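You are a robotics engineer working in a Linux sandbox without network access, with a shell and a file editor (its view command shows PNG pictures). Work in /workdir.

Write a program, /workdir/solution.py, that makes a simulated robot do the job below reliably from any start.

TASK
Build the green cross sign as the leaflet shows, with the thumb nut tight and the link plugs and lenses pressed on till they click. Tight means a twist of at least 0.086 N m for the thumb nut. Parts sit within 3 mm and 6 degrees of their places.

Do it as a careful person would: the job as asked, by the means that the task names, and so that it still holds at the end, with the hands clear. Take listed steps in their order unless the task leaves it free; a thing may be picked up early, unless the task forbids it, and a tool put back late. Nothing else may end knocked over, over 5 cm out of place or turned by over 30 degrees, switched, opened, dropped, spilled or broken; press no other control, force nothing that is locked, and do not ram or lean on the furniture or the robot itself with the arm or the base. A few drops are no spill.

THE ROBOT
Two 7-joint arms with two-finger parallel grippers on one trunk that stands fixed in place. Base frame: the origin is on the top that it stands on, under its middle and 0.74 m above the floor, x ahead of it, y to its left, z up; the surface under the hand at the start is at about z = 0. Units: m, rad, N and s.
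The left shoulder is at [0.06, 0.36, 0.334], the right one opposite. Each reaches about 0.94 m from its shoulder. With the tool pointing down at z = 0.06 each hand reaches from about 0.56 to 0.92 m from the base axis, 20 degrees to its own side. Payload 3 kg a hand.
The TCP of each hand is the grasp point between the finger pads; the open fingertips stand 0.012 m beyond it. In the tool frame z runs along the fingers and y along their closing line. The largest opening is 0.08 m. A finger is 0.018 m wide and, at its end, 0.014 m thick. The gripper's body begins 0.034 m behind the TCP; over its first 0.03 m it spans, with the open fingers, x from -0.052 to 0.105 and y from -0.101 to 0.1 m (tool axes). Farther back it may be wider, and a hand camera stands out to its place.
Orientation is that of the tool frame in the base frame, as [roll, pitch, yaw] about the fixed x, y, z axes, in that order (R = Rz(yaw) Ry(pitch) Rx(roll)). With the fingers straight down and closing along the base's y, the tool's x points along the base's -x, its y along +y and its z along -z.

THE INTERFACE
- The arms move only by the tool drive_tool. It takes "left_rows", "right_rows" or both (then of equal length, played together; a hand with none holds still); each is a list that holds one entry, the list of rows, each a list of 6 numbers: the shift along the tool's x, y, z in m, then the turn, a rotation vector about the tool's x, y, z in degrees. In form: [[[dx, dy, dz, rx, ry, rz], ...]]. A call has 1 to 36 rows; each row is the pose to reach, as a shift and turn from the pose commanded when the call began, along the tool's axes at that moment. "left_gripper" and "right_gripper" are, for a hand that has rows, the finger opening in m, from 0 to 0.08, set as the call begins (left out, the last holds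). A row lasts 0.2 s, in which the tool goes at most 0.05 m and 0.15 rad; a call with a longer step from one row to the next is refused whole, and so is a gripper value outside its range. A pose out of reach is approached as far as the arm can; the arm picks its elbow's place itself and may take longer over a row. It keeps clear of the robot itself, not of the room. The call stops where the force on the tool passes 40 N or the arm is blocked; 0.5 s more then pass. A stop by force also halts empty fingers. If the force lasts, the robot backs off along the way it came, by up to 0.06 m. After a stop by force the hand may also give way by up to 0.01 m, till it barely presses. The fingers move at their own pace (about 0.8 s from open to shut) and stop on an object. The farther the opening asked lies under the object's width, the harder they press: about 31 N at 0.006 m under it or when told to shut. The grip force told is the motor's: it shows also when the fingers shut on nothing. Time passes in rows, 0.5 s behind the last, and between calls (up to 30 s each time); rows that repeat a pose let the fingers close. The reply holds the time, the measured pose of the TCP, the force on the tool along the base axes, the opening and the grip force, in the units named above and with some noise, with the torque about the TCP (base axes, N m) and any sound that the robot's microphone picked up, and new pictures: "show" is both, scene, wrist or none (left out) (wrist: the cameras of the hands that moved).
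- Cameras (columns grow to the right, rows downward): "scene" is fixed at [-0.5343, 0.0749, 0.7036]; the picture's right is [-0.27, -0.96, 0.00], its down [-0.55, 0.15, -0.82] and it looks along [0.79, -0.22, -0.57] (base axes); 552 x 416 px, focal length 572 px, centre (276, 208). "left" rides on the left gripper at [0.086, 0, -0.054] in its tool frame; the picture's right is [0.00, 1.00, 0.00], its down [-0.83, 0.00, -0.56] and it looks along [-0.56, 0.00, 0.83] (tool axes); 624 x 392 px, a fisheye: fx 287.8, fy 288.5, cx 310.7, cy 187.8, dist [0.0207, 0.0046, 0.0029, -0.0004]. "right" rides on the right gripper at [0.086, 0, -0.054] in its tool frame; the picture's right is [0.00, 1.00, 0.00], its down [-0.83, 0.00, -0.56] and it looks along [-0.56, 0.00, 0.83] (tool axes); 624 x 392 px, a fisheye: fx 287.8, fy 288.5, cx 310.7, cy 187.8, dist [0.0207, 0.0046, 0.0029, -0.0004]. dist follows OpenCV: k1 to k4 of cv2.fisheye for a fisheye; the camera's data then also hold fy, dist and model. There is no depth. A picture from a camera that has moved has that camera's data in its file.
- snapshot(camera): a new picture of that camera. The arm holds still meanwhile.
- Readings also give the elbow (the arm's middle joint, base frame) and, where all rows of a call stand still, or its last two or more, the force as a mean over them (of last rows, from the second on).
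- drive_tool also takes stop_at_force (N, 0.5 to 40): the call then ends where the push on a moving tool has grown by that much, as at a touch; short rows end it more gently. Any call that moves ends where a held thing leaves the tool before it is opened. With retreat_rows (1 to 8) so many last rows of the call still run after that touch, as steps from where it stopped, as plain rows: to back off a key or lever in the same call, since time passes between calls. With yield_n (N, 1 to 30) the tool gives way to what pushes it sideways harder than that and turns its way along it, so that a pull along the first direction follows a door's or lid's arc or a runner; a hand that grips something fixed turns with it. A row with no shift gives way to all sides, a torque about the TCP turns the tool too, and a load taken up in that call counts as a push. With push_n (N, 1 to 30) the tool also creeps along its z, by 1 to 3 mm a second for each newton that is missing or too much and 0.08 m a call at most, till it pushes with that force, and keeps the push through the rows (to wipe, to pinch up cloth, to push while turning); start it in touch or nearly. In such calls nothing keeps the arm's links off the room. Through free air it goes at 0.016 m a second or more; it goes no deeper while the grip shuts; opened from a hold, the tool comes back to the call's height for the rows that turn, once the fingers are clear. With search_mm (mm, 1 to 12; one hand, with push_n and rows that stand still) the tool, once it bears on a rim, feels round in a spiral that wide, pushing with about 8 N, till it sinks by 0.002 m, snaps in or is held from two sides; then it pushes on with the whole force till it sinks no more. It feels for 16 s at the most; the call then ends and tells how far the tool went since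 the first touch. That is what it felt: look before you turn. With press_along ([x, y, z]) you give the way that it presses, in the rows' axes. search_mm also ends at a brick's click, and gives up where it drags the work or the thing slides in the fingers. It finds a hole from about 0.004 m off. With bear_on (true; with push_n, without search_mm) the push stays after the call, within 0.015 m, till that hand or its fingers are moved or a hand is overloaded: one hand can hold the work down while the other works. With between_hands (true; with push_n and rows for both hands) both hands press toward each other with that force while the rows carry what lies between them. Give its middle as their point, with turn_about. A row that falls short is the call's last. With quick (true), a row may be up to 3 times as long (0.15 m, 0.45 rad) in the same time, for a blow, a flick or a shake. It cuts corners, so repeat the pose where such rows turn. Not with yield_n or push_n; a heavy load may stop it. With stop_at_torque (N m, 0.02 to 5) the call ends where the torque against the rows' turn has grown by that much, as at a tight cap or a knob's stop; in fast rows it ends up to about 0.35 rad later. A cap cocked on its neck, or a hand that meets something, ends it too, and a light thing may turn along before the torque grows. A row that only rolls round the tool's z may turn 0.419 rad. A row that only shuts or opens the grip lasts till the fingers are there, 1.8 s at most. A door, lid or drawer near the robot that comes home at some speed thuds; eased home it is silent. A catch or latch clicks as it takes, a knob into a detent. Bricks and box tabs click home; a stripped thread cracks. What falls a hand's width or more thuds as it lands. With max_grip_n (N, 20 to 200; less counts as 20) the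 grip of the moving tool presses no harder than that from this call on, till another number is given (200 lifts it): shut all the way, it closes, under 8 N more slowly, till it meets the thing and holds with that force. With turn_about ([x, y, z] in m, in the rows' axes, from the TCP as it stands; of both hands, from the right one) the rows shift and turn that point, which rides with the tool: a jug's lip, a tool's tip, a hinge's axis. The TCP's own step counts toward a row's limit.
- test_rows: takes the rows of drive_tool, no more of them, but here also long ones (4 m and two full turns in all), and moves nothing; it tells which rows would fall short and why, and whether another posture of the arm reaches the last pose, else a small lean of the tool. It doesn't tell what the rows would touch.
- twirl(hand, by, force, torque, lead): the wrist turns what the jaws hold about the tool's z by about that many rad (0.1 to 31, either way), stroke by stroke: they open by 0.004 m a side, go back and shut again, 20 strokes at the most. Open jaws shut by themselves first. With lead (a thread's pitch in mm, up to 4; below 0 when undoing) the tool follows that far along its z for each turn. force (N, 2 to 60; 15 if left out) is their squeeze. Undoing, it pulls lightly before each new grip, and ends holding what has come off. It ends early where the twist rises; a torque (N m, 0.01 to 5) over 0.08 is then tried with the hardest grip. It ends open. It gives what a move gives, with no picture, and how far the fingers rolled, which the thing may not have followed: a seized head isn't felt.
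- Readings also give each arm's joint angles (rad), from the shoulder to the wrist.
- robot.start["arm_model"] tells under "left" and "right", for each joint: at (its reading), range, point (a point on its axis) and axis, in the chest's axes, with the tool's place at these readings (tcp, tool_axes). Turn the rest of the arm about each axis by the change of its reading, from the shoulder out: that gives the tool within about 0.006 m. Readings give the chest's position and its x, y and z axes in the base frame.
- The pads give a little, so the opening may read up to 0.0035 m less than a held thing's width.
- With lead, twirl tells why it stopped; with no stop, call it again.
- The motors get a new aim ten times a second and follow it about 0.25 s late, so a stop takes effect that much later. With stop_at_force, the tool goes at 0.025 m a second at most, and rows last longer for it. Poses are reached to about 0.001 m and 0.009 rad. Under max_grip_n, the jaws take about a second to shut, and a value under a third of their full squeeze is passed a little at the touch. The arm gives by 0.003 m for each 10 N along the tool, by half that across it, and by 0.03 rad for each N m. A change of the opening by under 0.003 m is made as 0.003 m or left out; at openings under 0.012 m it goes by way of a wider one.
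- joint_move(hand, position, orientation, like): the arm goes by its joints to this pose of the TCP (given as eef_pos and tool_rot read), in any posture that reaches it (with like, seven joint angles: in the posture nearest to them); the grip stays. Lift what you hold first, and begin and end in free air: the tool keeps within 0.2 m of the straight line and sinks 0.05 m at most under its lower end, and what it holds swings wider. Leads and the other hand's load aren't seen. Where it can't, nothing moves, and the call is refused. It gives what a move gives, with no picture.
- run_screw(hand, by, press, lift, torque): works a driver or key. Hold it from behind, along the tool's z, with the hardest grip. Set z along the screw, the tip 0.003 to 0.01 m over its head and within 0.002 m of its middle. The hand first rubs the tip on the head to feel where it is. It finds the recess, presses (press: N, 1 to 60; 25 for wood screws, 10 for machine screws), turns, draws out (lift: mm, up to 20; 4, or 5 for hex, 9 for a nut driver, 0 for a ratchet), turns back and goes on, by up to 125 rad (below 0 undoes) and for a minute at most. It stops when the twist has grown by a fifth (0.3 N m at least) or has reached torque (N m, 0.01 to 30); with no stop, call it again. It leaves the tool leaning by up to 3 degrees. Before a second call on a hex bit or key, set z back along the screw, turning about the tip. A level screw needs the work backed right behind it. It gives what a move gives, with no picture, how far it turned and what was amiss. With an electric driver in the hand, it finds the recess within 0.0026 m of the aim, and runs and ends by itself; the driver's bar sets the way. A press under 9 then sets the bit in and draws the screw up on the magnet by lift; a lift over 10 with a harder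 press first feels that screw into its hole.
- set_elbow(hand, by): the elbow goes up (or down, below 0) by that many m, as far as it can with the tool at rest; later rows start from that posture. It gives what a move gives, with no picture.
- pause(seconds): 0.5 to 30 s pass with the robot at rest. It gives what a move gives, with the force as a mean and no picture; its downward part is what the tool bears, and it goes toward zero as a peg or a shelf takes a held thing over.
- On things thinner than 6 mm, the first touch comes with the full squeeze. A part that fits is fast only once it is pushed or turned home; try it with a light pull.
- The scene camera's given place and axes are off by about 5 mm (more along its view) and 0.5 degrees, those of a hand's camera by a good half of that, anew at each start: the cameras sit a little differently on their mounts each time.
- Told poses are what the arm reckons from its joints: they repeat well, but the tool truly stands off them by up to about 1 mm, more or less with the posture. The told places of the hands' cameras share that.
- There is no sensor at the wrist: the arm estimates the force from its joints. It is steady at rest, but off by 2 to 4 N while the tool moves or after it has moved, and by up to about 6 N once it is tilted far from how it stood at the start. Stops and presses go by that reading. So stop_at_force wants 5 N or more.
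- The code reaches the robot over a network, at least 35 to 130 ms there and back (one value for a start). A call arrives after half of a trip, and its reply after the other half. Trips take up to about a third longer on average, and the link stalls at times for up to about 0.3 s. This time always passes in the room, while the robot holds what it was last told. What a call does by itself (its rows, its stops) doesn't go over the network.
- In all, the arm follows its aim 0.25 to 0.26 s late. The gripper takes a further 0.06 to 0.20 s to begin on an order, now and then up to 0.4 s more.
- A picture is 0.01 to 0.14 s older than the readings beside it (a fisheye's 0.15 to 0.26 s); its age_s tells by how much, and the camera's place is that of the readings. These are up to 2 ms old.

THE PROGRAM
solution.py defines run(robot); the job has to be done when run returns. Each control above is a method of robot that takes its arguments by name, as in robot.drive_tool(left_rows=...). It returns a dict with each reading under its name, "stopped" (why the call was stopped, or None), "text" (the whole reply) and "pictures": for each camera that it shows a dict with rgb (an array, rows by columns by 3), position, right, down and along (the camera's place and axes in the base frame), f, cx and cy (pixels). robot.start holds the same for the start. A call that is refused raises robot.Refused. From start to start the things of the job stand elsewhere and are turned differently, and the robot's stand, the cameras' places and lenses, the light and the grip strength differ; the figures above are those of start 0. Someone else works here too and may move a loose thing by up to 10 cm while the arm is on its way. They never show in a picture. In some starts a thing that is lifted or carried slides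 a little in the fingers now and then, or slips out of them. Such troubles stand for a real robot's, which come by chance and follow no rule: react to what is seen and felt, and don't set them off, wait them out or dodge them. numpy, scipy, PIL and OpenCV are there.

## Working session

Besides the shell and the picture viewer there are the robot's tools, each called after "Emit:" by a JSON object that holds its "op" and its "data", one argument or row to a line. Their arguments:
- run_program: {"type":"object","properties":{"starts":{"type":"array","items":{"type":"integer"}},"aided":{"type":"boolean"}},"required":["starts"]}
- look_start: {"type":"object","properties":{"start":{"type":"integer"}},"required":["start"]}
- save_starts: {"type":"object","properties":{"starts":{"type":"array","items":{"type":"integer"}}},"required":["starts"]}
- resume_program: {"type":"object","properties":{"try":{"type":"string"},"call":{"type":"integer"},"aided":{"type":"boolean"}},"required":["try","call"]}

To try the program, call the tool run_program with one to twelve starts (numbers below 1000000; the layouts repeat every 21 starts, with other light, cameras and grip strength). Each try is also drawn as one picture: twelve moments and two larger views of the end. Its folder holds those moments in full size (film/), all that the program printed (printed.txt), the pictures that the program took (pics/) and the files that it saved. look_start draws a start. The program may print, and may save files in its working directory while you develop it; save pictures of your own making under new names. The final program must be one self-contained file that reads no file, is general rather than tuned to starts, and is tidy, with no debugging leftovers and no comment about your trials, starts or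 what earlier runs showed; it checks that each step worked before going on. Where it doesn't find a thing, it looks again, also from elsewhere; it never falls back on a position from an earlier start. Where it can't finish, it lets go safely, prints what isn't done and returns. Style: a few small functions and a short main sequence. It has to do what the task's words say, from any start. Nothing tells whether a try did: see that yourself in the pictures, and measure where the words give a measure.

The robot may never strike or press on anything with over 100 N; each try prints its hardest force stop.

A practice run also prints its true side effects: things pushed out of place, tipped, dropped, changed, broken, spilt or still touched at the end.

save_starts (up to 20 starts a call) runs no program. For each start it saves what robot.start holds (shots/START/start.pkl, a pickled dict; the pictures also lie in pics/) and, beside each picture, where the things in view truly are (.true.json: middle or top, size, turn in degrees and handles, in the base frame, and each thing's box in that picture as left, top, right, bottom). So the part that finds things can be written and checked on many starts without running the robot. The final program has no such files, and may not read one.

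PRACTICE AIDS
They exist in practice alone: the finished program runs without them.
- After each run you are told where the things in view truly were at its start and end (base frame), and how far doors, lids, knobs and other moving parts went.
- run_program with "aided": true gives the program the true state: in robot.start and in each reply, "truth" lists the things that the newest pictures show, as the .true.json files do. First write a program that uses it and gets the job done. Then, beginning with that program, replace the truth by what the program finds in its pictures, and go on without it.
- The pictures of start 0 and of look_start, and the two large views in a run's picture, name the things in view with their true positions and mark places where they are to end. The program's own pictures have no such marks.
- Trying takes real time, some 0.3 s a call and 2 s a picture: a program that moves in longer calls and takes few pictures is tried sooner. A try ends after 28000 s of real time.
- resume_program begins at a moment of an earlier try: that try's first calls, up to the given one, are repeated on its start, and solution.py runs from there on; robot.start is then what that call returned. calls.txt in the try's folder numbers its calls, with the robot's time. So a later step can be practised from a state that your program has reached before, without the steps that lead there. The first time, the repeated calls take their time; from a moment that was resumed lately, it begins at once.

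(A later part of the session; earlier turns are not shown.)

```bash
cd /workdir && cat src/f_cell.py src/g_plan.py
```

```text
# ---------------------------------------------------------------- moving without touching anything

PARKING = {"left": shift(0.45, 0.37, 0.58) @ DOWN, "right": shift(0.36, -0.63, 0.55) @ turn("z", -0.7) @ DOWN}
FENCE_BEHIND, FENCE_LEFT = -0.125, 0.535


class Cell:
    """Both arms, and all that is known of the things round them."""

    def __init__(self, robot):
        self.robot = robot
        self.arms = self.left, self.right = Arm(robot, "left"), Arm(robot, "right")
        self.bench = Bench()
        self.trunk = np.vstack([MAST + [0, 0, 0, 3 * MM], *[arm.shapes[0] for arm in self.arms],
                                *[rod((*arm.points[0, :2], 0.065), (*arm.points[0, :2], 0.1), 0.102) for arm in self.arms]])
        self.failed_grasps = []
        self.rests = {arm: arm.solve(PARKING[arm.side], arm.seeds(PARKING[arm.side])[22:23])[0][0] for arm in self.arms}

    def other(self, arm):
        return self.right if arm is self.left else self.left

    def robot_balls(self, arm, other_posture=None):
        """What stands still while this arm moves: the mast, its own foot and the other arm."""
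        other = self.other(arm)
        links = other.balls(other.posture) if other_posture is None else other.balls(other_posture, PALM)
        return np.vstack([MAST, arm.shapes[0], *[link[0] for link in links]])

    def hiding_balls(self, arm):
        own = [link[0] for link in arm.balls(arm.posture)[1:4]]
        return np.vstack([self.robot_balls(arm), *own, moved(arm.pose, hand_balls(arm.width))])

    def slack(self, arm, postures, hand=None, other_posture=None, hand_margin=None):
        """For each posture, how much more room the arm has than it needs."""
        links = arm.balls(postures, hand)
        upper, lower = np.concatenate(links[3:5], 1), np.concatenate(links[5:], 1)
        moving, shoulder = np.concatenate([upper, lower], 1), np.concatenate(links[1:3], 1)
        folded = norm(lower[:, :, None, :3] - shoulder[:, None, :, :3]) - lower[:, :, None, 3] - shoulder[:, None, :, 3]
        gaps = [gap_to_balls(moving, np.vstack([self.trunk, self.robot_balls(arm, other_posture)])) - 2 * MM,
                gap_to_balls(np.concatenate(links[3:7], 1), np.vstack([self.trunk, self.robot_balls(arm, other_posture)])) - 9 * MM, folded.min(2) - 5 * MM,
                self.bench.gaps(np.concatenate(links[3:7], 1)) - 15 * MM,
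                moving[..., 0] - moving[..., 3] - FENCE_BEHIND, FENCE_LEFT - moving[..., 1] - moving[..., 3]]
        if hand_margin is not None:
            gaps.append(self.bench.gaps(links[7]) - hand_margin)
        return np.min([gap.min(1) for gap in gaps], 0)

    def posture_for(self, arm, poses, hand=None, other_posture=None):
        """The best posture at the first of the poses from which the arm can follow all of them, and its cost."""
        postures, chain, costs = arm.seeds(poses[-1]), [], 0
        if not 0.19 < norm((poses[-1] @ shift(z=-0.207))[:3, 3] - arm.points[0]) < 0.8:
            return None, np.inf
        for pose in poses[::-1]:
            postures, reached = arm.solve(pose, postures)
            to_limit = np.minimum(postures - arm.limits[:, 0], arm.limits[:, 1] - postures).min(1)
            agility = np.linalg.svd(arm.jacobian(postures)[1], compute_uv=False)[:, -1]
            strain = np.clip([(0.25 - to_limit) / 0.1, (0.09 - agility) / 0.02], 0, None).sum(0)
            keep = reached & (agility > 0.03) & (to_limit > (0.115 if pose is poses[0] else 0.06))
            costs = np.maximum(costs, strain + 0.5 * abs(postures[:, 2]) + 0.2 * abs(postures[:, 4]))[keep]
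            chain, postures = [link[keep] for link in chain + [postures]], postures[keep]
            if not keep.any():
                return None, np.inf
        best, distinct = (None, np.inf), np.unique((postures / 0.4).round(), axis=0, return_index=True)[1]
        for i in sorted(distinct, key=costs.__getitem__)[:8]:
            if costs[i] < best[1] - 0.3:
                slack = self.slack(arm, np.array([link[i] for link in chain]), hand, other_posture).min()
                if slack > 0 and (cost := costs[i] + max(0, 1.5 - slack / 0.01)) < best[1]:
                    best = postures[i], cost
        return best

    def route(self, arm, goal):
        """The postures by way of which the arm gets to the goal through free air."""
        ends = np.array([arm.posture, goal])
        tools = arm.jacobian(ends)[0]
        needed = min(self.slack(arm, ends, hand_margin=0.025).min() - 2 * MM, 3 * MM)
        raised = [arm.solve(shift(z=rise) @ tool, end[None])[0][0]
                  for rise in (0.08, 0.22) for end, tool in zip(ends, tools)]
        dice = np.random.default_rng(0)
        mixes = dice.dirichlet([0.4] * 4, 150) @ raised + dice.normal(0, 0.4, (150, 7)) * dice.random((150, 1))
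        nodes = np.vstack([ends, np.clip(np.vstack([raised, mixes]), *(arm.limits + [0.12, -0.12]).T)])
        places = arm.jacobian(nodes)[0][:, :3, 3]
        over_known = (places[:, 2] > 0.35) | (cdist(places[:, :2], places[:2, :2]).min(1) < 0.15)
        nodes = nodes[over_known & (self.slack(arm, nodes, hand_margin=0.025) > needed)]
        lengths, checked = cdist(nodes, nodes, "chebyshev") + 0.2 * cdist(nodes, nodes) + 0.6, set()
        for _ in range(600):
            before, path = dijkstra(lengths, indices=0, return_predecessors=True)[1], [1]
            if before[1] < 0:
                break
            while path[0]:
                path.insert(0, before[path[0]])
            unchecked = [leg for leg in zip(path, path[1:]) if leg not in checked]
            if not unchecked:
                return nodes[path[1:]]
            for a, b in unchecked:
                between = np.linspace(nodes[a], nodes[b], int(norm(nodes[a] - nodes[b]) / 0.06) + 3)
                checked.add((a, b))
                if self.slack(arm, between, hand_margin=0.025).min() < needed:
                    lengths[a, b] = lengths[b, a] = 0
        raise Setback(f"the {arm.side} arm finds no free way")

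    def travel(self, arm, pose, posture=None):
        """Takes the hand to the pose through free air."""
        if posture is None:
            posture = self.posture_for(arm, [pose])[0]
        if posture is None:
            raise Setback(f"the {arm.side} arm cannot reach {pose[:3, 3].round(2)}")
        stops = list(self.route(arm, posture))
        while stops:
            goal = arm.jacobian(stops[0])[0][0] if len(stops) > 1 else pose
            try:
                arm.swing(goal, stops[0])
            except self.robot.Refused:
                if abs(stops[0] - arm.posture).max() > 0.35 and len(stops) < 8:
                    stops.insert(0, (arm.posture + stops[0]) / 2)
                    continue
                arm.move(goal)
            stops.pop(0)

    def park(self, arm):
        if norm(step_between(arm.aim, PARKING[arm.side])) > 0.02:
            self.travel(arm, PARKING[arm.side], self.rests[arm])


# ---------------------------------------------------------------- choosing how a part gets to its seat

@dataclass
class Reach:
    """The way of an arm to a tool pose: by its joints to the first pose of the path, then along the path."""
    arm: Arm
    path: list
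    posture: np.ndarray
    opening: float
    cost: float


def cheapest(options, good_enough=1.0):
    """The cheapest of the options that exist. The search is the sooner content, the more of them it has seen."""
    best = None
    for count, option in enumerate(filter(None, options)):
        best = option if best is None or option.cost < best.cost else best
        if best.cost < good_enough + 0.5 * count:
            break
    return best


def followed_by(way, next_step, extra=0.0):
    """The way with the cost of the next step added, or None unless both exist."""
    onward = way and next_step()
    return onward and replace(way, cost=way.cost + onward.cost / 2 + extra)


def pinched(kind, grip):
    """The grip once the fingers have pushed the part to their middle, and its width between them."""
    body = apply(grip, kind.body)
    between = body[(abs(body[:, 0]) < 0.0115) & (body[:, 2] < 0.013), 1]
    low, high = (between.min(), between.max()) if len(between) else (0, 0)
    return shift(y=-(low + high) / 2) @ grip, high - low


def grasps(kind, pose, square):
    """Ways to take a part from above, the plainest first: cost, tool pose and opening.

    In a square grasp the pads meet two faces flat on. The others serve to get a part out of a tight spot:
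    the hand leans, is skewed, takes an end, or stands aside so that one finger sweeps the part in.
    """
    standing_nut = kind is NUT and abs(pose[2, 2]) > 0.8
    ways = [way for way in CUBE_TURNS if (pose @ way)[2, 2] > 0.8]
    ways = [ways[0] @ way for way in quarter_turns(24)] if standing_nut else ways
    end = max(kind.size) / 2 - 0.01
    manners = itertools.product((0, -20), [0], [0], [0], [0]) if square else itertools.product(
        (0, 20, -20, -26, 32, 42, 50), (0, 14, -14, 25, -25) if min(kind.size) > 0.02 else [0],
        [0] if standing_nut else (0, 11, -11, 22, -22), (0, 5 * MM, -5 * MM, end, -end), (0, 0.5, -0.5, 1, -1))
    manners = [(abs(tilt) / 20 + abs(roll) / 6 + abs(skew) / 8 + 0.6 * bool(along) + 3 * abs(sweep) + risk,
                tilt, roll, skew, along, sweep, spare)
               for tilt, roll, skew, along, sweep in manners for spare, risk in ((14 * MM, 0), (5 * MM, 1))[bool(sweep):]]
    for (cost, tilt, roll, skew, along, sweep, spare), way in itertools.product(sorted(manners), ways):
        length, width, height = kind.size if standing_nut else abs(way[:3, :3].T) @ kind.size
        hand = turn("yxz", np.array([tilt, roll, skew]) * DEG) @ DOWN
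        tips = apply(hand, solid((18, width / MM, 0), (0, 0, 12)))[:, 2].reshape(2, 2).min(0)
        depth = 11 * MM if roll or kind is SQUARE_LENS else 18 * MM
        z = max(1.5 * MM - height / 2 - tips.min(), height / 2 - depth - tips.max())
        astray = abs(along) + width / 2 * abs(np.sin(skew * DEG)) - length / 2
        if width < 0.072 and height / 2 - z - tips.max() > 4 * MM and astray < 4 * MM:
            tool = way @ shift(along - 4 * MM * hand[0, 2], -4 * MM * hand[1, 2], z) @ hand
            grip, width = pinched(kind, inv(tool))
            opening = min(width + spare, 0.08)
            aside = sweep * (0.08 - opening) / 2
            yield cost, pose @ inv(grip) @ shift(y=aside), opening + 2 * abs(aside)


class Planner:
    """Plans for one part. A grip is the pose of the part in the frame of the tool that holds it."""

    def __init__(self, cell, part, seats, lenience=0.0):
        self.cell, self.bench, self.part, self.kind, self.seats = cell, cell.bench, part, part.kind, seats
        self.lenience, self.known = lenience, {}

    def recall(self, work, *facts):
        key = (work.__name__, *[(np.round(f, 4) + 0).tobytes() if isinstance(f, np.ndarray) else f for f in facts])
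            self.known[key] = work(*facts)

    def approach(self, tool, opening, place):
        """The hand's path to a tool pose at which the part lies at that place and how tight it is, or None."""
        hand, own = hand_balls(opening), [] if self.kind is NUT else Part(self.kind, place).boxes
        leaning = tool[2, 2] > -0.9
        raised = shift(z=0.015 + (not leaning) * abs(place[2, :3]) @ self.kind.size) @ tool
        path = [raised @ shift(z=-0.045 if leaning else -0.03), raised, tool]
        closing = np.vstack([hand_balls(width) for width in np.linspace(opening, pinched(self.kind, inv(tool) @ place)[1], 3)])
        for poses in [tool], [path[0], *line(tool, raised, 0.01)]:
            swept = moved(np.array(poses), hand)
            needed = np.where(np.arange(len(hand)) < len(PALM), 3 * MM, 0.7 * MM) - self.lenience
            if ((to_trunk := gap_to_balls(swept, self.cell.trunk)) < needed).any():
                return None
            gaps = np.min([to_trunk, self.bench.gaps(swept, self.part), *[gap_to_box(swept, box) for box in own]], 0)
            if (gaps < needed).any():
                return None
        if self.bench.gaps(moved(tool, closing), self.part).min() > -self.lenience:
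            return path, max(0, 2 - gaps[:, :len(PALM)].min() / 0.008)

    def reach(self, arm, tool, opening, place):
        """The way of this arm to such a tool pose, or None."""
        path, tight = self.recall(self.approach, tool, opening, place) or (None, 0)
        if path:
            posture, cost = self.cell.posture_for(arm, path[::2], hand_balls(opening), self.cell.rests[self.cell.other(arm)])
            cost += tight + 4 * sum(other is arm and near(tool, failed, 0.012, 12 * DEG) for other, failed in self.cell.failed_grasps)
            return None if posture is None else Reach(arm, path, posture, opening, cost)

    def fitting(self, arm, grip, lean=8 * DEG):
        """The way to a free seat with the part held like this, or None."""
        if -grip[2, 2] < np.cos(lean):
            return None
        places = [seat @ same for seat in self.seats for same in quarter_turns(min(self.kind.symmetry, 4))]
        opening = pinched(self.kind, grip)[1] + 6 * MM
        return cheapest(self.recall(self.reach, arm, place @ inv(grip), opening, place) for place in places)

    def passes(self, giver, grip):
        """Ways of both arms to hand over a part that is not held from its top, so that the other hand can fit it."""
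        taker = self.cell.other(giver)
        if grip[2, 2] < -0.5 or abs(grip[1, 0]) < 0.9:
            return
        giving = hand_balls(min(pinched(self.kind, grip)[1] + 8 * MM, 0.08))
        for tool in [tool for cost, tool, _ in grasps(self.kind, np.eye(4), True) if cost == 0 and abs(tool[1, 1]) > 0.9]:
            opening, beside = self.kind.size[1] + 0.012, grip @ tool
            if gap_to_balls(moved(beside, hand_balls(opening)), giving).min() < 4 * MM - self.lenience \
                    or not (onward := self.recall(self.fitting, taker, inv(tool))):
                continue
            for pose in self.meetings(giver, beside):
                posture, cost = self.cell.posture_for(giver, [pose, pose @ shift(z=-0.06)], giving, self.cell.rests[taker])
                path = [pose @ beside @ shift(z=-0.05), pose @ beside]
                if posture is None or self.bench.gaps(moved(np.array([pose, *path]), giving)).min() < 0.03:
                    continue
                other, more = self.cell.posture_for(taker, path, hand_balls(opening), posture)
                if other is not None:
                    yield Pass(Reach(giver, [pose], posture, 0, cost), Reach(taker, path, other, opening, more),
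                               cost + more + onward.cost)

    def meetings(self, giver, beside):
        """Poses of the giving hand at which both hands point down toward each other, each from its own side."""
        across, up = unit(np.array([0, 0, 1]) - beside[:3, 2]), -unit(np.array([0.001, 0, 1]) + beside[:3, 2])
        for pitch, place in itertools.product((0, 10, -10), ((0.355, -0.06, 0.11), (0.3, -0.05, 0.18))):
            frame, pose = turn("x", pitch * DEG), shift(*place)
            way = frame[:3, 1] * (1 if giver is self.cell.right else -1)
            pose[:3, :3] = Rotation.align_vectors([way, frame[:3, 2]], [across, up])[0].as_matrix()
            yield pose

    def stages(self):
        """The free corners of the board, where a part can be put down to be taken anew."""
        return [self.bench.base @ quarter @ shift(0.083, 0.083, BOARD.size[2] / 2) for quarter in quarter_turns()]

    def finishing(self, arm, grip):
        return self.recall(self.fitting, arm, grip) or cheapest(self.passes(arm, grip), 2)

    def staging(self, arm, grip):
        """The way to put the part down where it can be taken for fitting, or None."""
        lying = max(CUBE_TURNS, key=lambda way: way[2, :3] @ self.part.pose[2, :3])
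        lying = shift(z=abs(lying[2, :3]) @ self.kind.size / 2) @ lying
        opening = min(pinched(self.kind, grip)[1] + 0.008 + 0.03 * abs((lying @ inv(grip))[2, 1]), 0.08)
        places = [stage @ eighth @ lying for eighth in quarter_turns(8) for stage in self.stages()]
        return cheapest((followed_by(self.recall(self.reach, arm, place @ inv(grip), opening, place),
                                     lambda: self.recall(self.picking, place, self.finishing)) for place in places), 2)

    def picking(self, place, then):
        """The way to take the part from that place such that the next step is possible, or None."""
        return cheapest((followed_by(self.recall(self.reach, arm, tool, opening, place),
                                     lambda: self.recall(then, arm, pinched(self.kind, inv(tool) @ place)[0]), cost)
                         for cost, tool, opening in grasps(self.kind, place, then == self.finishing)
                         for arm in self.cell.arms), 2)

    def first_step(self):
        direct = self.picking(self.part.pose, self.finishing)
        return direct or self.picking(self.part.pose, self.staging)


@dataclass
class Pass:
    giver: Reach
    taker: Reach
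    cost: float
```

```bash
cd /workdir && cat src/h_skills.py src/dev.py; cat mk.sh; ls tmp runs shots
```

```text
# ---------------------------------------------------------------- looking about

OUTLOOKS = {"left": [(0.5, 0.2, -30), (0.25, 0.13, -75)],
            "right": [(0.66, -0.3, 0), (0.42, -0.52, -15), (0.28, -0.56, -130), (0.2, -0.06, 110), (0.42, -0.15, 35)]}


def look(cell, arm):
    arm.drive([arm.aim])
    return View(arm, cell.robot.snapshot(camera=arm.side)["pictures"][arm.side], cell.hiding_balls(arm))


def look_from(cell, arm, poses):
    """The views from those of the poses that the hand gets to."""
    cell.park(cell.other(arm))
    for pose in poses:
        with suppress(Setback):
            cell.travel(arm, pose)
            yield look(cell, arm)


def overview(cell, height=0.33, swivel=0):
    for arm in cell.arms:
        yield from look_from(cell, arm, [shift(x, y, height) @ turn("yz", [15 * DEG, (heading + swivel) * DEG]) @ DOWN
                                         for x, y, heading in OUTLOOKS[arm.side]])


def survey(cell):
    """Finds the base and what stands round it, how the cameras sit on the hands, and the loose parts."""
    bench = cell.bench
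    for arm in cell.arms:
        arm.move(shift(z=max(0, 0.36 - arm.pose[2, 3])) @ arm.pose)
    views = list(overview(cell))
    bench.find_fixtures(views)
    above = shift(*bench.base[:2, 3], 0.15)
    for arm, headings in (cell.right, (120, -50)), (cell.left, (-150, 20)):
        views += look_from(cell, arm, [above @ turn("z", heading * DEG) @ shift(0.025) @ DOWN for heading in headings])
    bench.base = calibrate(cell.arms, views, bench.base)
    bench.find_fixtures(views)
    for view in views:
        bench.notice(view)


# ---------------------------------------------------------------- handling

def go_to_start(cell, way):
    cell.park(cell.other(way.arm))
    if way.arm.part is None:
        way.arm.set_fingers(way.opening)
    cell.travel(way.arm, way.path[0], way.posture)


def lower(arm, pose, stride=2 * MM):
    """Goes gently toward the pose, and tells how far the hand stays short of it."""
    poses = line(arm.aim, pose, stride)
    for first in range(0, len(poses), 36):
        if arm.drive(poses[first:first + 36], stop_at_force=7)["stopped"]:
            break
    return norm(arm.pose[:3, 3] - pose[:3, 3])


def like(pose, model, kind):
    """Of the poses in which the part looks the same, the one next to the model."""
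    return min((pose @ same for same in quarter_turns(kind.symmetry)), key=lambda twin: norm(step_between(model, twin)[3:]))


def find_again(cell, arm, part):
    """The part as a new picture shows it."""
    cell.bench.notice(look(cell, arm))
    for seen in cell.bench.loose(part.kind):
        seen.pose = like(seen.pose, part.pose, part.kind)
        if near(seen.pose, part.pose, 8 * MM, 15 * DEG):
            return seen
    raise Setback(f"the {part.kind.name} does not lie as it seemed to")


def shut_on(arm, part):
    grip, width = pinched(part.kind, inv(arm.pose) @ part.pose)
    arm.set_fingers(0)
    if not part.kind.size[abs(grip[1, :3]).argmax()] - 5 * MM < arm.width < width + 3 * MM:
        raise Setback(f"the fingers did not shut on the {part.kind.name}")
    arm.part, arm.grip = part, grip


def check_grip(arm, view):
    """Sees how the part now sits between the fingers."""
    kind = arm.part.kind
    pose = fit([view], kind, arm.pose @ arm.grip, (3, 0.05, 2, 0.05, 5, 0.05), axes=arm.pose[:3, :3], reaches=(12, 6, 3, 2))
    note("grip", kind.name, step_between(arm.pose, pose @ inv(arm.grip)), agreement(view, kind, pose))
    arm.grip = inv(arm.pose) @ pose


def let_go(cell, arm, opening):
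    arm.part.pose, arm.part.seen_from = arm.pose @ arm.grip, np.inf
    cell.bench.parts.append(arm.part)
    arm.part = None
    arm.set_fingers(opening)


def leave(way):
    for pose in way.path[-2::-1]:
        way.arm.move(pose, 0.015)


def pick_up(cell, planner, way):
    arm, grip = way.arm, inv(way.path[-1]) @ planner.part.pose
    go_to_start(cell, way)
    part = find_again(cell, arm, planner.part)
    note("seen", part.kind.name, step_between(planner.part.pose, part.pose), part.match)
    way = Planner(cell, part, planner.seats, MM).reach(arm, part.pose @ inv(grip), way.opening, part.pose)
    if not way:
        raise Setback(f"there is less room round the {part.kind.name} than it seemed")
    cell.failed_grasps.append((arm, way.path[2]))
    arm.move(way.path[1], 0.015)
    if lower(arm, way.path[2], 4 * MM) > 2 * MM:
        raise Setback(f"the fingers met something on their way to the {part.kind.name}")
    shut_on(arm, part)
    cell.failed_grasps.pop()
    cell.bench.parts.remove(part)
    leave(way)
    look(cell, arm)
    return arm


def put_down(cell, way):
    go_to_start(cell, way)
    way.arm.move(way.path[1], 0.015)
    lower(way.arm, way.path[2])
    let_go(cell, way.arm, way.opening)
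    leave(way)


def hand_over(cell, passing):
    giver, taker = passing.giver.arm, passing.taker.arm
    part, grip = giver.part, inv(passing.taker.path[-1]) @ passing.giver.path[0] @ giver.grip
    go_to_start(cell, passing.giver)
    check_grip(giver, look(cell, giver))
    taker.set_fingers(passing.taker.opening)
    cell.travel(taker, passing.taker.path[0], passing.taker.posture)
    part.pose = fit([look(cell, taker)], part.kind, giver.pose @ giver.grip, (1, 1, 1, 1, 1, 1))
    note("passed", step_between(giver.pose @ giver.grip, part.pose))
    taker.move(part.pose @ inv(grip) @ shift(z=-0.025), 0.015)
    lower(taker, part.pose @ inv(grip), 4 * MM)
    shut_on(taker, part)
    giver.set_fingers(giver.width + 0.01)
    giver.part = None
    giver.move(giver.aim @ shift(z=-0.06), 0.015)
    return taker


def insert(cell, way):
    arm, kind, bench = way.arm, way.arm.part.kind, cell.bench
    seat = way.path[-1] @ arm.grip
    go_to_start(cell, way)
    lower(arm, shift(z=4 * MM + ENTRY[kind]) @ way.path[-1], 5 * MM)
    view = look(cell, arm)
    check_grip(arm, view)
    home = seat @ inv(arm.grip)
    arm.move(shift(z=3 * MM + ENTRY[kind]) @ home)
    short = lower(arm, home, 1.5 * MM)
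    note("short", short)
    if short > 3 * MM:
        arm.drive([arm.aim] * 3, push_n=12, search_mm=3)
        note("searched", step_between(home, arm.pose))
    if kind is NUT:
        for _ in range(4):
            look(cell, arm)
            reply = arm.read(cell.robot.twirl(hand=arm.side, by=25, force=15, torque=0.13, lead=1))
            arm.aim = arm.pose
            if "twist" in reply["text"]:
                break
    if kind in (PLUG, SQUARE_LENS, LONG_LENS):
        arm.drive([arm.aim] * 10, push_n=30)
        note("pushed", step_between(home, arm.pose))
    part = arm.part
    let_go(cell, arm, way.opening)
    part.pose, part.fitted = seat, True
    leave(way)
    view = look(cell, arm)
    seen = fit([view], kind, seat, (3, 3, 3, 3, 3, 3), bench.boxes(part))
    note("seated", step_between(seat, seen), agreement(view, kind, seen, bench.boxes(part)))


# ---------------------------------------------------------------- the job

SEATS = {DRIVER: (0, 22), NUT: (0, 35), MODULE: (70.5, 22), PLUG: (28.5, 34), SQUARE_LENS: (0, 32), LONG_LENS: (70.5, 32)}
ENTRY = {DRIVER: 23 * MM, NUT: 11 * MM, MODULE: 9 * MM, PLUG: 7 * MM, SQUARE_LENS: 31 * MM, LONG_LENS: 42 * MM}


def free_seats(bench, kind):
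    seats = [bench.base @ quarter @ shift(SEATS[kind][0] * MM, 0, SEATS[kind][1] * MM) for quarter in quarter_turns()[:KIT[kind]]]
    taken = [part.place for part in bench.parts if part.fitted and part.kind is kind]
    return [seat for seat in seats if all(norm(seat[:3, 3] - place) > 0.01 for place in taken)]


def fit_one(cell, kind):
    """Takes a part of this kind to its seat, or at least to a place from which it can get there."""
    seats = free_seats(cell.bench, kind)
    for part in sorted(cell.bench.loose(kind), key=lambda part: norm(part.place - cell.bench.base[:3, 3])):
        if way := (planner := Planner(cell, part, seats)).first_step():
            break
    else:
        raise Setback(f"no {kind.name} is within reach")
    arm = pick_up(cell, planner, way)
    while arm.part:
        planner = Planner(cell, arm.part, seats, MM)
        if way := planner.fitting(arm, arm.grip):
            insert(cell, way)
        elif passing := planner.finishing(arm, arm.grip):
            arm = hand_over(cell, passing)
        elif way := planner.staging(arm, arm.grip):
            put_down(cell, way)
        else:
            raise Setback(f"there is no way on with the {kind.name}")


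def build(cell):
    survey(cell)
    for kind in KIT:
        for _ in range(2 * KIT[kind] + 3):
            if cell.bench.wanted(kind):
                try:
                    fit_one(cell, kind)
                except Setback as setback:
                    note("SETBACK", setback)
                    if any(arm.part for arm in cell.arms) or "slipped" in str(setback):
                        for arm in cell.arms:
                            look(cell, arm)
                        return
                    for arm in cell.arms:
                        if arm.pose[2, 3] < 0.06:
                            arm.set_fingers(arm.width + 0.008)
                            arm.move(shift(z=0.05) @ arm.pose)


def run(robot):
    build(Cell(robot))


import pickle, time, io, traceback
CELLS = []
_init = Cell.__init__
def _new(self, robot): _init(self, robot); CELLS.append(self)
Cell.__init__ = _new
def MINE():
    c = CELLS[-1]; b = c.bench; P = lambda p: p and {**vars(p), 'kind': p.kind.name}
    return dict(arms={a.side: (a.mount, P(a.part), a.grip) for a in c.arms}, base=b.base, leaflet=b.leaflet, block=b.block, parts=[P(p) for p in b.parts])
LOG = open('log.txt', 'w')
def log(*a):
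    print(*[np.round(x, 4).tolist() if isinstance(x, (np.ndarray, float)) else x for x in a], file=LOG, flush=True)
class Spy:
    def __init__(s, robot): s.r = robot; s.n = 0; s.start = robot.start; s.Refused = robot.Refused; s.last = dict(robot.start)
    def __getattr__(s, name):
        def f(**kw):
            s.n += 1
            side = kw.get('hand') or kw.get('camera') or ('left' if 'left_rows' in kw else 'right')
            short = {k: (np.round(v[0][-1], 4).tolist() + [len(v[0])] if k.endswith('rows') else np.round(v, 3).tolist() if not isinstance(v, str) else v) for k, v in kw.items()}
            try: r = getattr(s.r, name)(**kw)
            except s.Refused as e:
                log('#', s.n, name, short, 'REFUSED', e); raise
            s.last.update(r)
            extra = ' | '.join(l for l in r['text'].split('\n') if not l.startswith(('left_', 'right_', 'chest', 'clock', 'taken', 'left joints', 'right joints')))
            if 'clock' in r and side != 'scene': log('#', s.n, r['clock'], name, short, '->', r[side + '_eef_pos'], 'F', r[side + '_ft_force'], 'M', r[side + '_moment'], 'w', r[side + '_width'], r[side + '_grasp_force'], 'q', r[side + '_joint angles'], r['stopped'], extra)
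            else: log('#', s.n, name, short, extra)
            for c, p in r.get('pictures', {}).items():
                with open(f'pics{s.n // 150:02d}.pkl', 'ab') as out: pickle.dump(dict(n=s.n, cam=c, tag=[f.name for f in traceback.extract_stack()[-7:-2]], pic={**p, 'rgb': cv2.imencode('.png', p['rgb'])[1]}, truth=r.get('truth'), mine=MINE(), state={k: v for k, v in s.last.items() if k not in ('pictures', 'text', 'truth')}), out)
            return r
        return f
def note(*a):
    def f(x):
        if isinstance(x, np.ndarray) and x.shape == (6,): return np.round(x / [MM, MM, MM, DEG, DEG, DEG], 1).tolist()
        if isinstance(x, tuple): return [round(float(v), 2) for v in x]
        return x
    log('>>', *[f(x) for x in a])
_run = run
def run(robot):
    try: _run(Spy(robot))
    except Exception:
        log(traceback.format_exc()); raise
cat src/[a-z]_*.py src/dev.py > solution.py && python3 -c "import solution" && wc -l solution.py
runs:
002_start1
003_start0
004_start7
005_start7
006_start7
007_start3
007_start7
007_start8
008_start18
008_start5
009_start18
009_start5
010_start18
010_start5
011_start1
011_start10
011_start12
011_start15
011_start16
011_start18
011_start2
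012_start0
013_start0
014_start0
015_start0
015_start1
015_start10

shots:
0
1
10
11
12
13
14
15
16
17
18
19
2
3
4
5
6
7
8
9

tmp:
a.png
b.png
base7.pkl
cal.pkl
cal_011_start15.pkl
cal_011_start16.pkl
cal_011_start2.pkl
cal_015_start0.pkl
cal_015_start1.pkl
cal_015_start10.pkl
cam.py
clutter1.pkl
clutter10.pkl
clutter12.pkl
clutter15.pkl
clutter16.pkl
clutter18.pkl
clutter2.pkl
e.py
e_survey.py
ed.py
fit0.py
head.py
kin0.py
lay.py
layouts.png
lg.py
lim.pkl
m_left0.png
m_left1.png
m_right0.png
m_right1.png
m_scene0.png
m_scene1.png
mont.py
off.py
prof
ref.py
sm.py
t.py
track.py
truth.py
v.py
v2.py
```

View /workdir/start0/pics/000_scene.png

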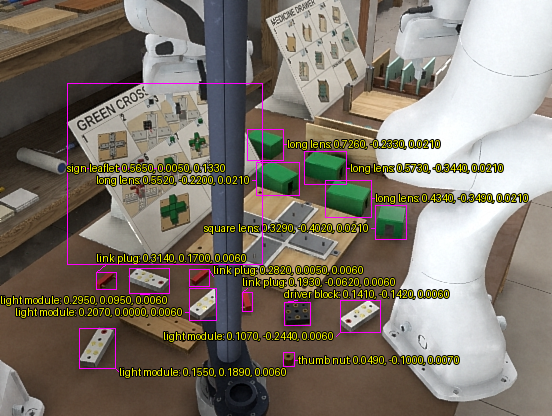

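```bash
cd /workdir && cat tmp/off.py tmp/ed.py tmp/sm.py tmp/lg.py tmp/lay.py tmp/track.py; ls -la runs/015_start0 runs/015_start1 runs/015_start10; du -sh runs; df -h /workdir
```

```text
import sys,pickle,time,types,glob
sys.path.insert(0,'/workdir/tmp')
from cam import load,mont
for f in sorted(glob.glob('/workdir/src/[a-z]_*.py')): exec(compile(open(f).read(),f,'exec'))
def cell_for(s):
    class R: start=pickle.load(open(f'/workdir/shots/{s%21 if s%21<20 else 0}/start.pkl','rb')); Refused=KeyError
    return Cell(R)
def view_of(cell,d):
    for a in cell.arms: a.read(d['state'])
    a=cell.left if d['cam']=='left' else cell.right
    v=View(a,d['pic'],cell.hiding_balls(a)); v.raw=d['pic']['rgb']; v.d=d; return v
def draw(view,things,k=2,im=None):
    im=cv2.resize(np.ascontiguousarray(view.raw[...,::-1]),None,fx=k,fy=k,interpolation=cv2.INTER_CUBIC) if im is None else im
    for kind,pose in things:
        P,n,o,_=edges(view,kind,pose,2)
        if len(P):
            for p,e in zip(view.project(P),o): cv2.circle(im,tuple(np.round(((p+.5)*k-.5)*16).astype(int).tolist()),14,(255,255,0) if abs(e)<1.2 else (255,0,255),-1,cv2.LINE_AA,4)
    return im
def yaw(p): return round(float(np.degrees(np.arctan2(p[1,0],p[0,0]))),1)
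def mm(v): return np.round(np.asarray(v)*1000,1).tolist()

KINDS={k.name:k for k in KIT}
def pics(run):
    out=[d for f in sorted(glob.glob(f'/workdir/runs/{run}/pics*.pkl')) for d in load(f)]
    for d in out:
        if d['pic']['rgb'].ndim<3: d['pic']['rgb']=cv2.imdecode(d['pic']['rgb'],1)
    return out
def restore(cell,d):
    m=d['mine']; b=cell.bench; P=lambda p:p and Part(**{**{k:v for k,v in p.items() if k in Part.__dataclass_fields__},'kind':KINDS[p['kind']]})
    for a in cell.arms: a.mount,p,a.grip=m['arms'][a.side]; a.part=P(p)
    b.base,b.leaflet,b.block,b.parts=m['base'],m['leaflet'],m['block'],[P(p) for p in m['parts']]
    if b.base is not None: b.list_fixtures()
    v=view_of(cell,d)
    for a in cell.arms: a.aim=a.pose
    return v
def bgr(d): return np.ascontiguousarray(d['pic']['rgb'][...,::-1])
def st(x): return np.round(x/[MM,MM,MM,DEG,DEG,DEG],1).tolist()
def ed(name,*pairs):
    p='/workdir/src/'+name; s=open(p).read()
    for a,b in zip(pairs[::2],pairs[1::2]):
        if isinstance(a,tuple):
            assert s.count(a[0])==1,(a[0],s.count(a[0])); i=s.index(a[0]); j=s.index(a[1],i+1) if a[1] else len(s); s=s[:i]+b+s[j:]
        else:
            assert s.count(a)==1,(a,s.count(a)); s=s.replace(a,b)
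    open(p,'w').write(s)
import sys,re
for f in sys.argv[1:]:
    print('=====',f,end=''); prev=None
    for i,l in enumerate(open(f'runs/{f}/log.txt').read().split('\n'),1):
        if l.startswith('>>'):
            l=re.sub(r'-?0\.0\b','0',l[3:]).replace(', ',' ')
            for a,b in (('driver block','dri'),('thumb nut','nut'),('light module','mod'),('link plug','plug'),('square lens','squ'),('long lens','lon'),('does not lie as it seemed to','differs')): l=l.replace(a,b)
            if l==prev: print('+',end=''); continue
            prev=l
            if l.startswith('seen'): print(f'\n{i}:',l.split()[1],end=' ')
            elif l.startswith('SETBACK'): print(f'\n{i}: !!'+l[8:],end=' ')
            else: print(re.sub(r' \[([\d.]+) -?[\d.]+ [\d.]+\]$',r'\1',re.sub(r'^grip \w+ ','g',l)),end=' ')
        elif 'heard' in l: print('<'+re.search(r'heard: ([^|]*)',l)[1]+'>',end=' ')
        elif 'twist at' in l: print('<tight>',end=' ')
        elif 'REFUSED' in l: print('<ref>',end=' ')
        elif l.startswith('Traceback'): print('\nCRASH',open(f'runs/{f}/log.txt').read()[-700:])
    print()
import sys,re
f,a,b=sys.argv[1],int(sys.argv[2]),int(sys.argv[3]); Q=len(sys.argv)>4
for l in open(f'runs/{f}/log.txt').read().split('\n')[a-1:b]:
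    if 'snapshot' in l: print('  snap',l.split()[1]); continue
    if not Q: l=re.sub(r" q \[[^]]*\]",'',l); l=re.sub(r", 'like': \[[^]]*\]",'',l); l=re.sub(r", 'orientation': \[[^]]*\]",'',l)
    l=re.sub(r" M \[[^]]*\]",'',l); l=re.sub(r"\| stopped.*",'',l)
    for x,y in (("'",''),('drive_tool ',''),('_rows',''),('-0.0,','0,'),(' 0.0,',' 0,'),('[0.0,','[0,'),(' None',''),(', ',' '),('position: ',''),('hand: ',''),('; the commanded pose is now the measured one',''),('0 0 0 0 0 0','still')): l=l.replace(x,y)
    print(l[:330])
from off import *
from truth import truth
import os
def layout(s):
    T={(x['name'],tuple(x['centre'])):x for x in truth(s)}
    if os.path.exists(f'runs/011_start{s}'):
        T={(x['name'],tuple(x['centre'])):x for d in load(f'runs/011_start{s}/pics.pkl') for x in d['truth']}
    c=cell_for(s); b=c.bench; N={k.name:k for k in KIT}
    b.base=shift(.358,-.1725,.006)@turn('z',45*DEG); M=np.eye(4)
    if s==18: nb=shift(.3307,-.2752,.006); M=nb@inv(b.base); b.base=nb
    leaf=M@shift(.551,.021)@turn('z',-45*DEG); b.block=M@shift(.174,.082,.006)@turn('z',-45*DEG)
    for x in T.values():
        P=shift(*x['centre'])@turn('z',x['yaw']*DEG)
        if x['name']=='sign leaflet': leaf=shift(z=-x['centre'][2])@P
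        if x['name']=='plug block': b.block=P
        if x['name'] in N:
            k=N[x['name']]
            if k is PLUG: P=P@turn('x',x['tilt']*DEG)@shift(z=.0035); P[2,3]=.006 if x['tilt'] else .018
            b.parts.append(Part(k,P))
    b.leaflet=leaf@shift(y=-.0965)@ON_ITS_STAND
    b.list_fixtures()
    g=ground_grid((.42,-.22),.54,.003); d=gap_to_box(np.dstack([g,g[...,0]*0]),(M@shift(.61,-.418)@turn('z',45*DEG)@shift(y=-.04+.009),(.235,.08,.1)))
    b.clutter=g[0,0,:2],np.maximum(d,0)
    for a in c.arms: a.posture=c.rests[a]; a.pose=a.aim=PARKING[a.side]
    return c

def trial(s):
    c=layout(s); b=c.bench; out=[]; t0=time.time()
    for k,n in KIT.items():
        seats=[b.base@q@shift(SEATS[k][0]*MM,0,SEATS[k][1]*MM) for q in quarter_turns()[:n]]
        while seats:
            L=b.loose(k)
            if not L: b.parts+=[Part(k,x,fitted=True) for x in seats]; break
            for p in L:
                t=time.time(); P=Planner(c,p,seats); r=P.first_step()
                if r: break
            if not r: out.append(f'**FAIL {k.name} {mm(p.place[:2])} {yaw(p.pose)}**'); pose=seats[0]
            else:
                g=inv(r.path[-1])@p.pose; f=P.finishing(r.arm,g); how='' if isinstance(f,Reach) else 'p' if f else 'S'
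                out.append(f'{k.name[:3]}:{r.arm.side[0].upper()}{how}{r.cost:.0f}'+(f'({time.time()-t:.0f}s)' if time.time()-t>8 else ''))
                pose=f.path[-1]@g if how=='' else seats[0]
            i=np.argmin([norm(x[:3,3]-pose[:3,3]) for x in seats]); p.pose=seats.pop(i); p.fitted=True
    return f'{s} {time.time()-t0:.0f}s '+' '.join(out)
if __name__=='__main__':
    from multiprocessing import Pool
    for r in Pool(2).imap(trial,[int(a) for a in sys.argv[1:]] or range(20)): print(r,flush=True)
from off import *
for run in sys.argv[1:]:
    D=pics(run); prev=[]; pd=None; print('==',run)
    for d in D:
        now=[p for p in d['mine']['parts'] if not p['fitted']]
        key=lambda p:f"{p['kind'].split()[-1][:3]}({p['pose'][0,3]*1e3:.0f},{p['pose'][1,3]*1e3:.0f}){p['match']:.2f}"
        has=lambda p,L:any(q['kind']==p['kind'] and norm(q['pose'][:3,3]-p['pose'][:3,3])<.008 for q in L)
        held=[a[1] for a in d['mine']['arms'].values() if a[1]]
        gone=[key(p) for p in prev if not has(p,now+held)]; new=[key(p) for p in now if not has(p,prev) and np.isfinite(p['seen_from'])]
        if gone or new: print(pd['n'],'-',*gone,'+',*new)
        prev=now; pd=d
runs/015_start0:
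total 27960
drwxr-xr-x  4 agent agent    4096 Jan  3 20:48 .
drwxr-xr-x 29 agent agent    4096 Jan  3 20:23 ..
-rw-r--r--  1 agent agent   11351 Jan  1  1970 calls.txt
drwxr-xr-x  2 agent agent    4096 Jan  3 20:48 film
-rw-r--r--  1 agent agent 1533528 Jan  1  1970 film.png
-rw-r--r--  1 agent agent  132308 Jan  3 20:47 log.txt
drwxr-xr-x  2 agent agent    4096 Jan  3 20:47 pics
-rw-r--r--  1 agent agent 9925657 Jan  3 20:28 pics00.pkl
-rw-r--r--  1 agent agent 7332570 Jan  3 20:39 pics01.pkl
-rw-r--r--  1 agent agent 6724038 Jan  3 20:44 pics02.pkl
-rw-r--r--  1 agent agent 2856965 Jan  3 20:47 pics03.pkl
-rw-r--r--  1 agent agent       0 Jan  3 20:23 printed.txt
-rw-r--r--  1 agent agent   63032 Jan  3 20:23 solution.py

runs/015_start1:
total 30736
drwxr-xr-x  4 agent agent     4096 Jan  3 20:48 .
drwxr-xr-x 29 agent agent     4096 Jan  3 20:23 ..
-rw-r--r--  1 agent agent    11423 Jan  1  1970 calls.txt
drwxr-xr-x  2 agent agent     4096 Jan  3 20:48 film
-rw-r--r--  1 agent agent  1639401 Jan  1  1970 film.png
-rw-r--r--  1 agent agent   126631 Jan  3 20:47 log.txt
drwxr-xr-x  2 agent agent     4096 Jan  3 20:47 pics
-rw-r--r--  1 agent agent 11088186 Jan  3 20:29 pics00.pkl
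-rw-r--r--  1 agent agent  7689461 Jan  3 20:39 pics01.pkl
-rw-r--r--  1 agent agent  6740400 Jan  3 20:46 pics02.pkl
-rw-r--r--  1 agent agent  4063323 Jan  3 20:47 pics03.pkl
-rw-r--r--  1 agent agent        0 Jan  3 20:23 printed.txt
-rw-r--r--  1 agent agent    63032 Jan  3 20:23 solution.py

runs/015_start10:
total 24764
drwxr-xr-x  4 agent agent     4096 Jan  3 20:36 .
drwxr-xr-x 29 agent agent     4096 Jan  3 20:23 ..
-rw-r--r--  1 agent agent     9619 Jan  1  1970 calls.txt
drwxr-xr-x  2 agent agent     4096 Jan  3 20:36 film
-rw-r--r--  1 agent agent  1626607 Jan  1  1970 film.png
-rw-r--r--  1 agent agent   111888 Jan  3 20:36 log.txt
drwxr-xr-x  2 agent agent     4096 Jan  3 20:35 pics
-rw-r--r--  1 agent agent 10527387 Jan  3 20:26 pics00.pkl
-rw-r--r--  1 agent agent  6844538 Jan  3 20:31 pics01.pkl
-rw-r--r--  1 agent agent  6120714 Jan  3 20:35 pics02.pkl
-rw-r--r--  1 agent agent        0 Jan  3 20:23 printed.txt
-rw-r--r--  1 agent agent    63032 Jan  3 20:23 solution.py
319M	runs
Filesystem      Size  Used Avail Use% Mounted on
/dev/vda        252G  1.9G   80G   3% /
```

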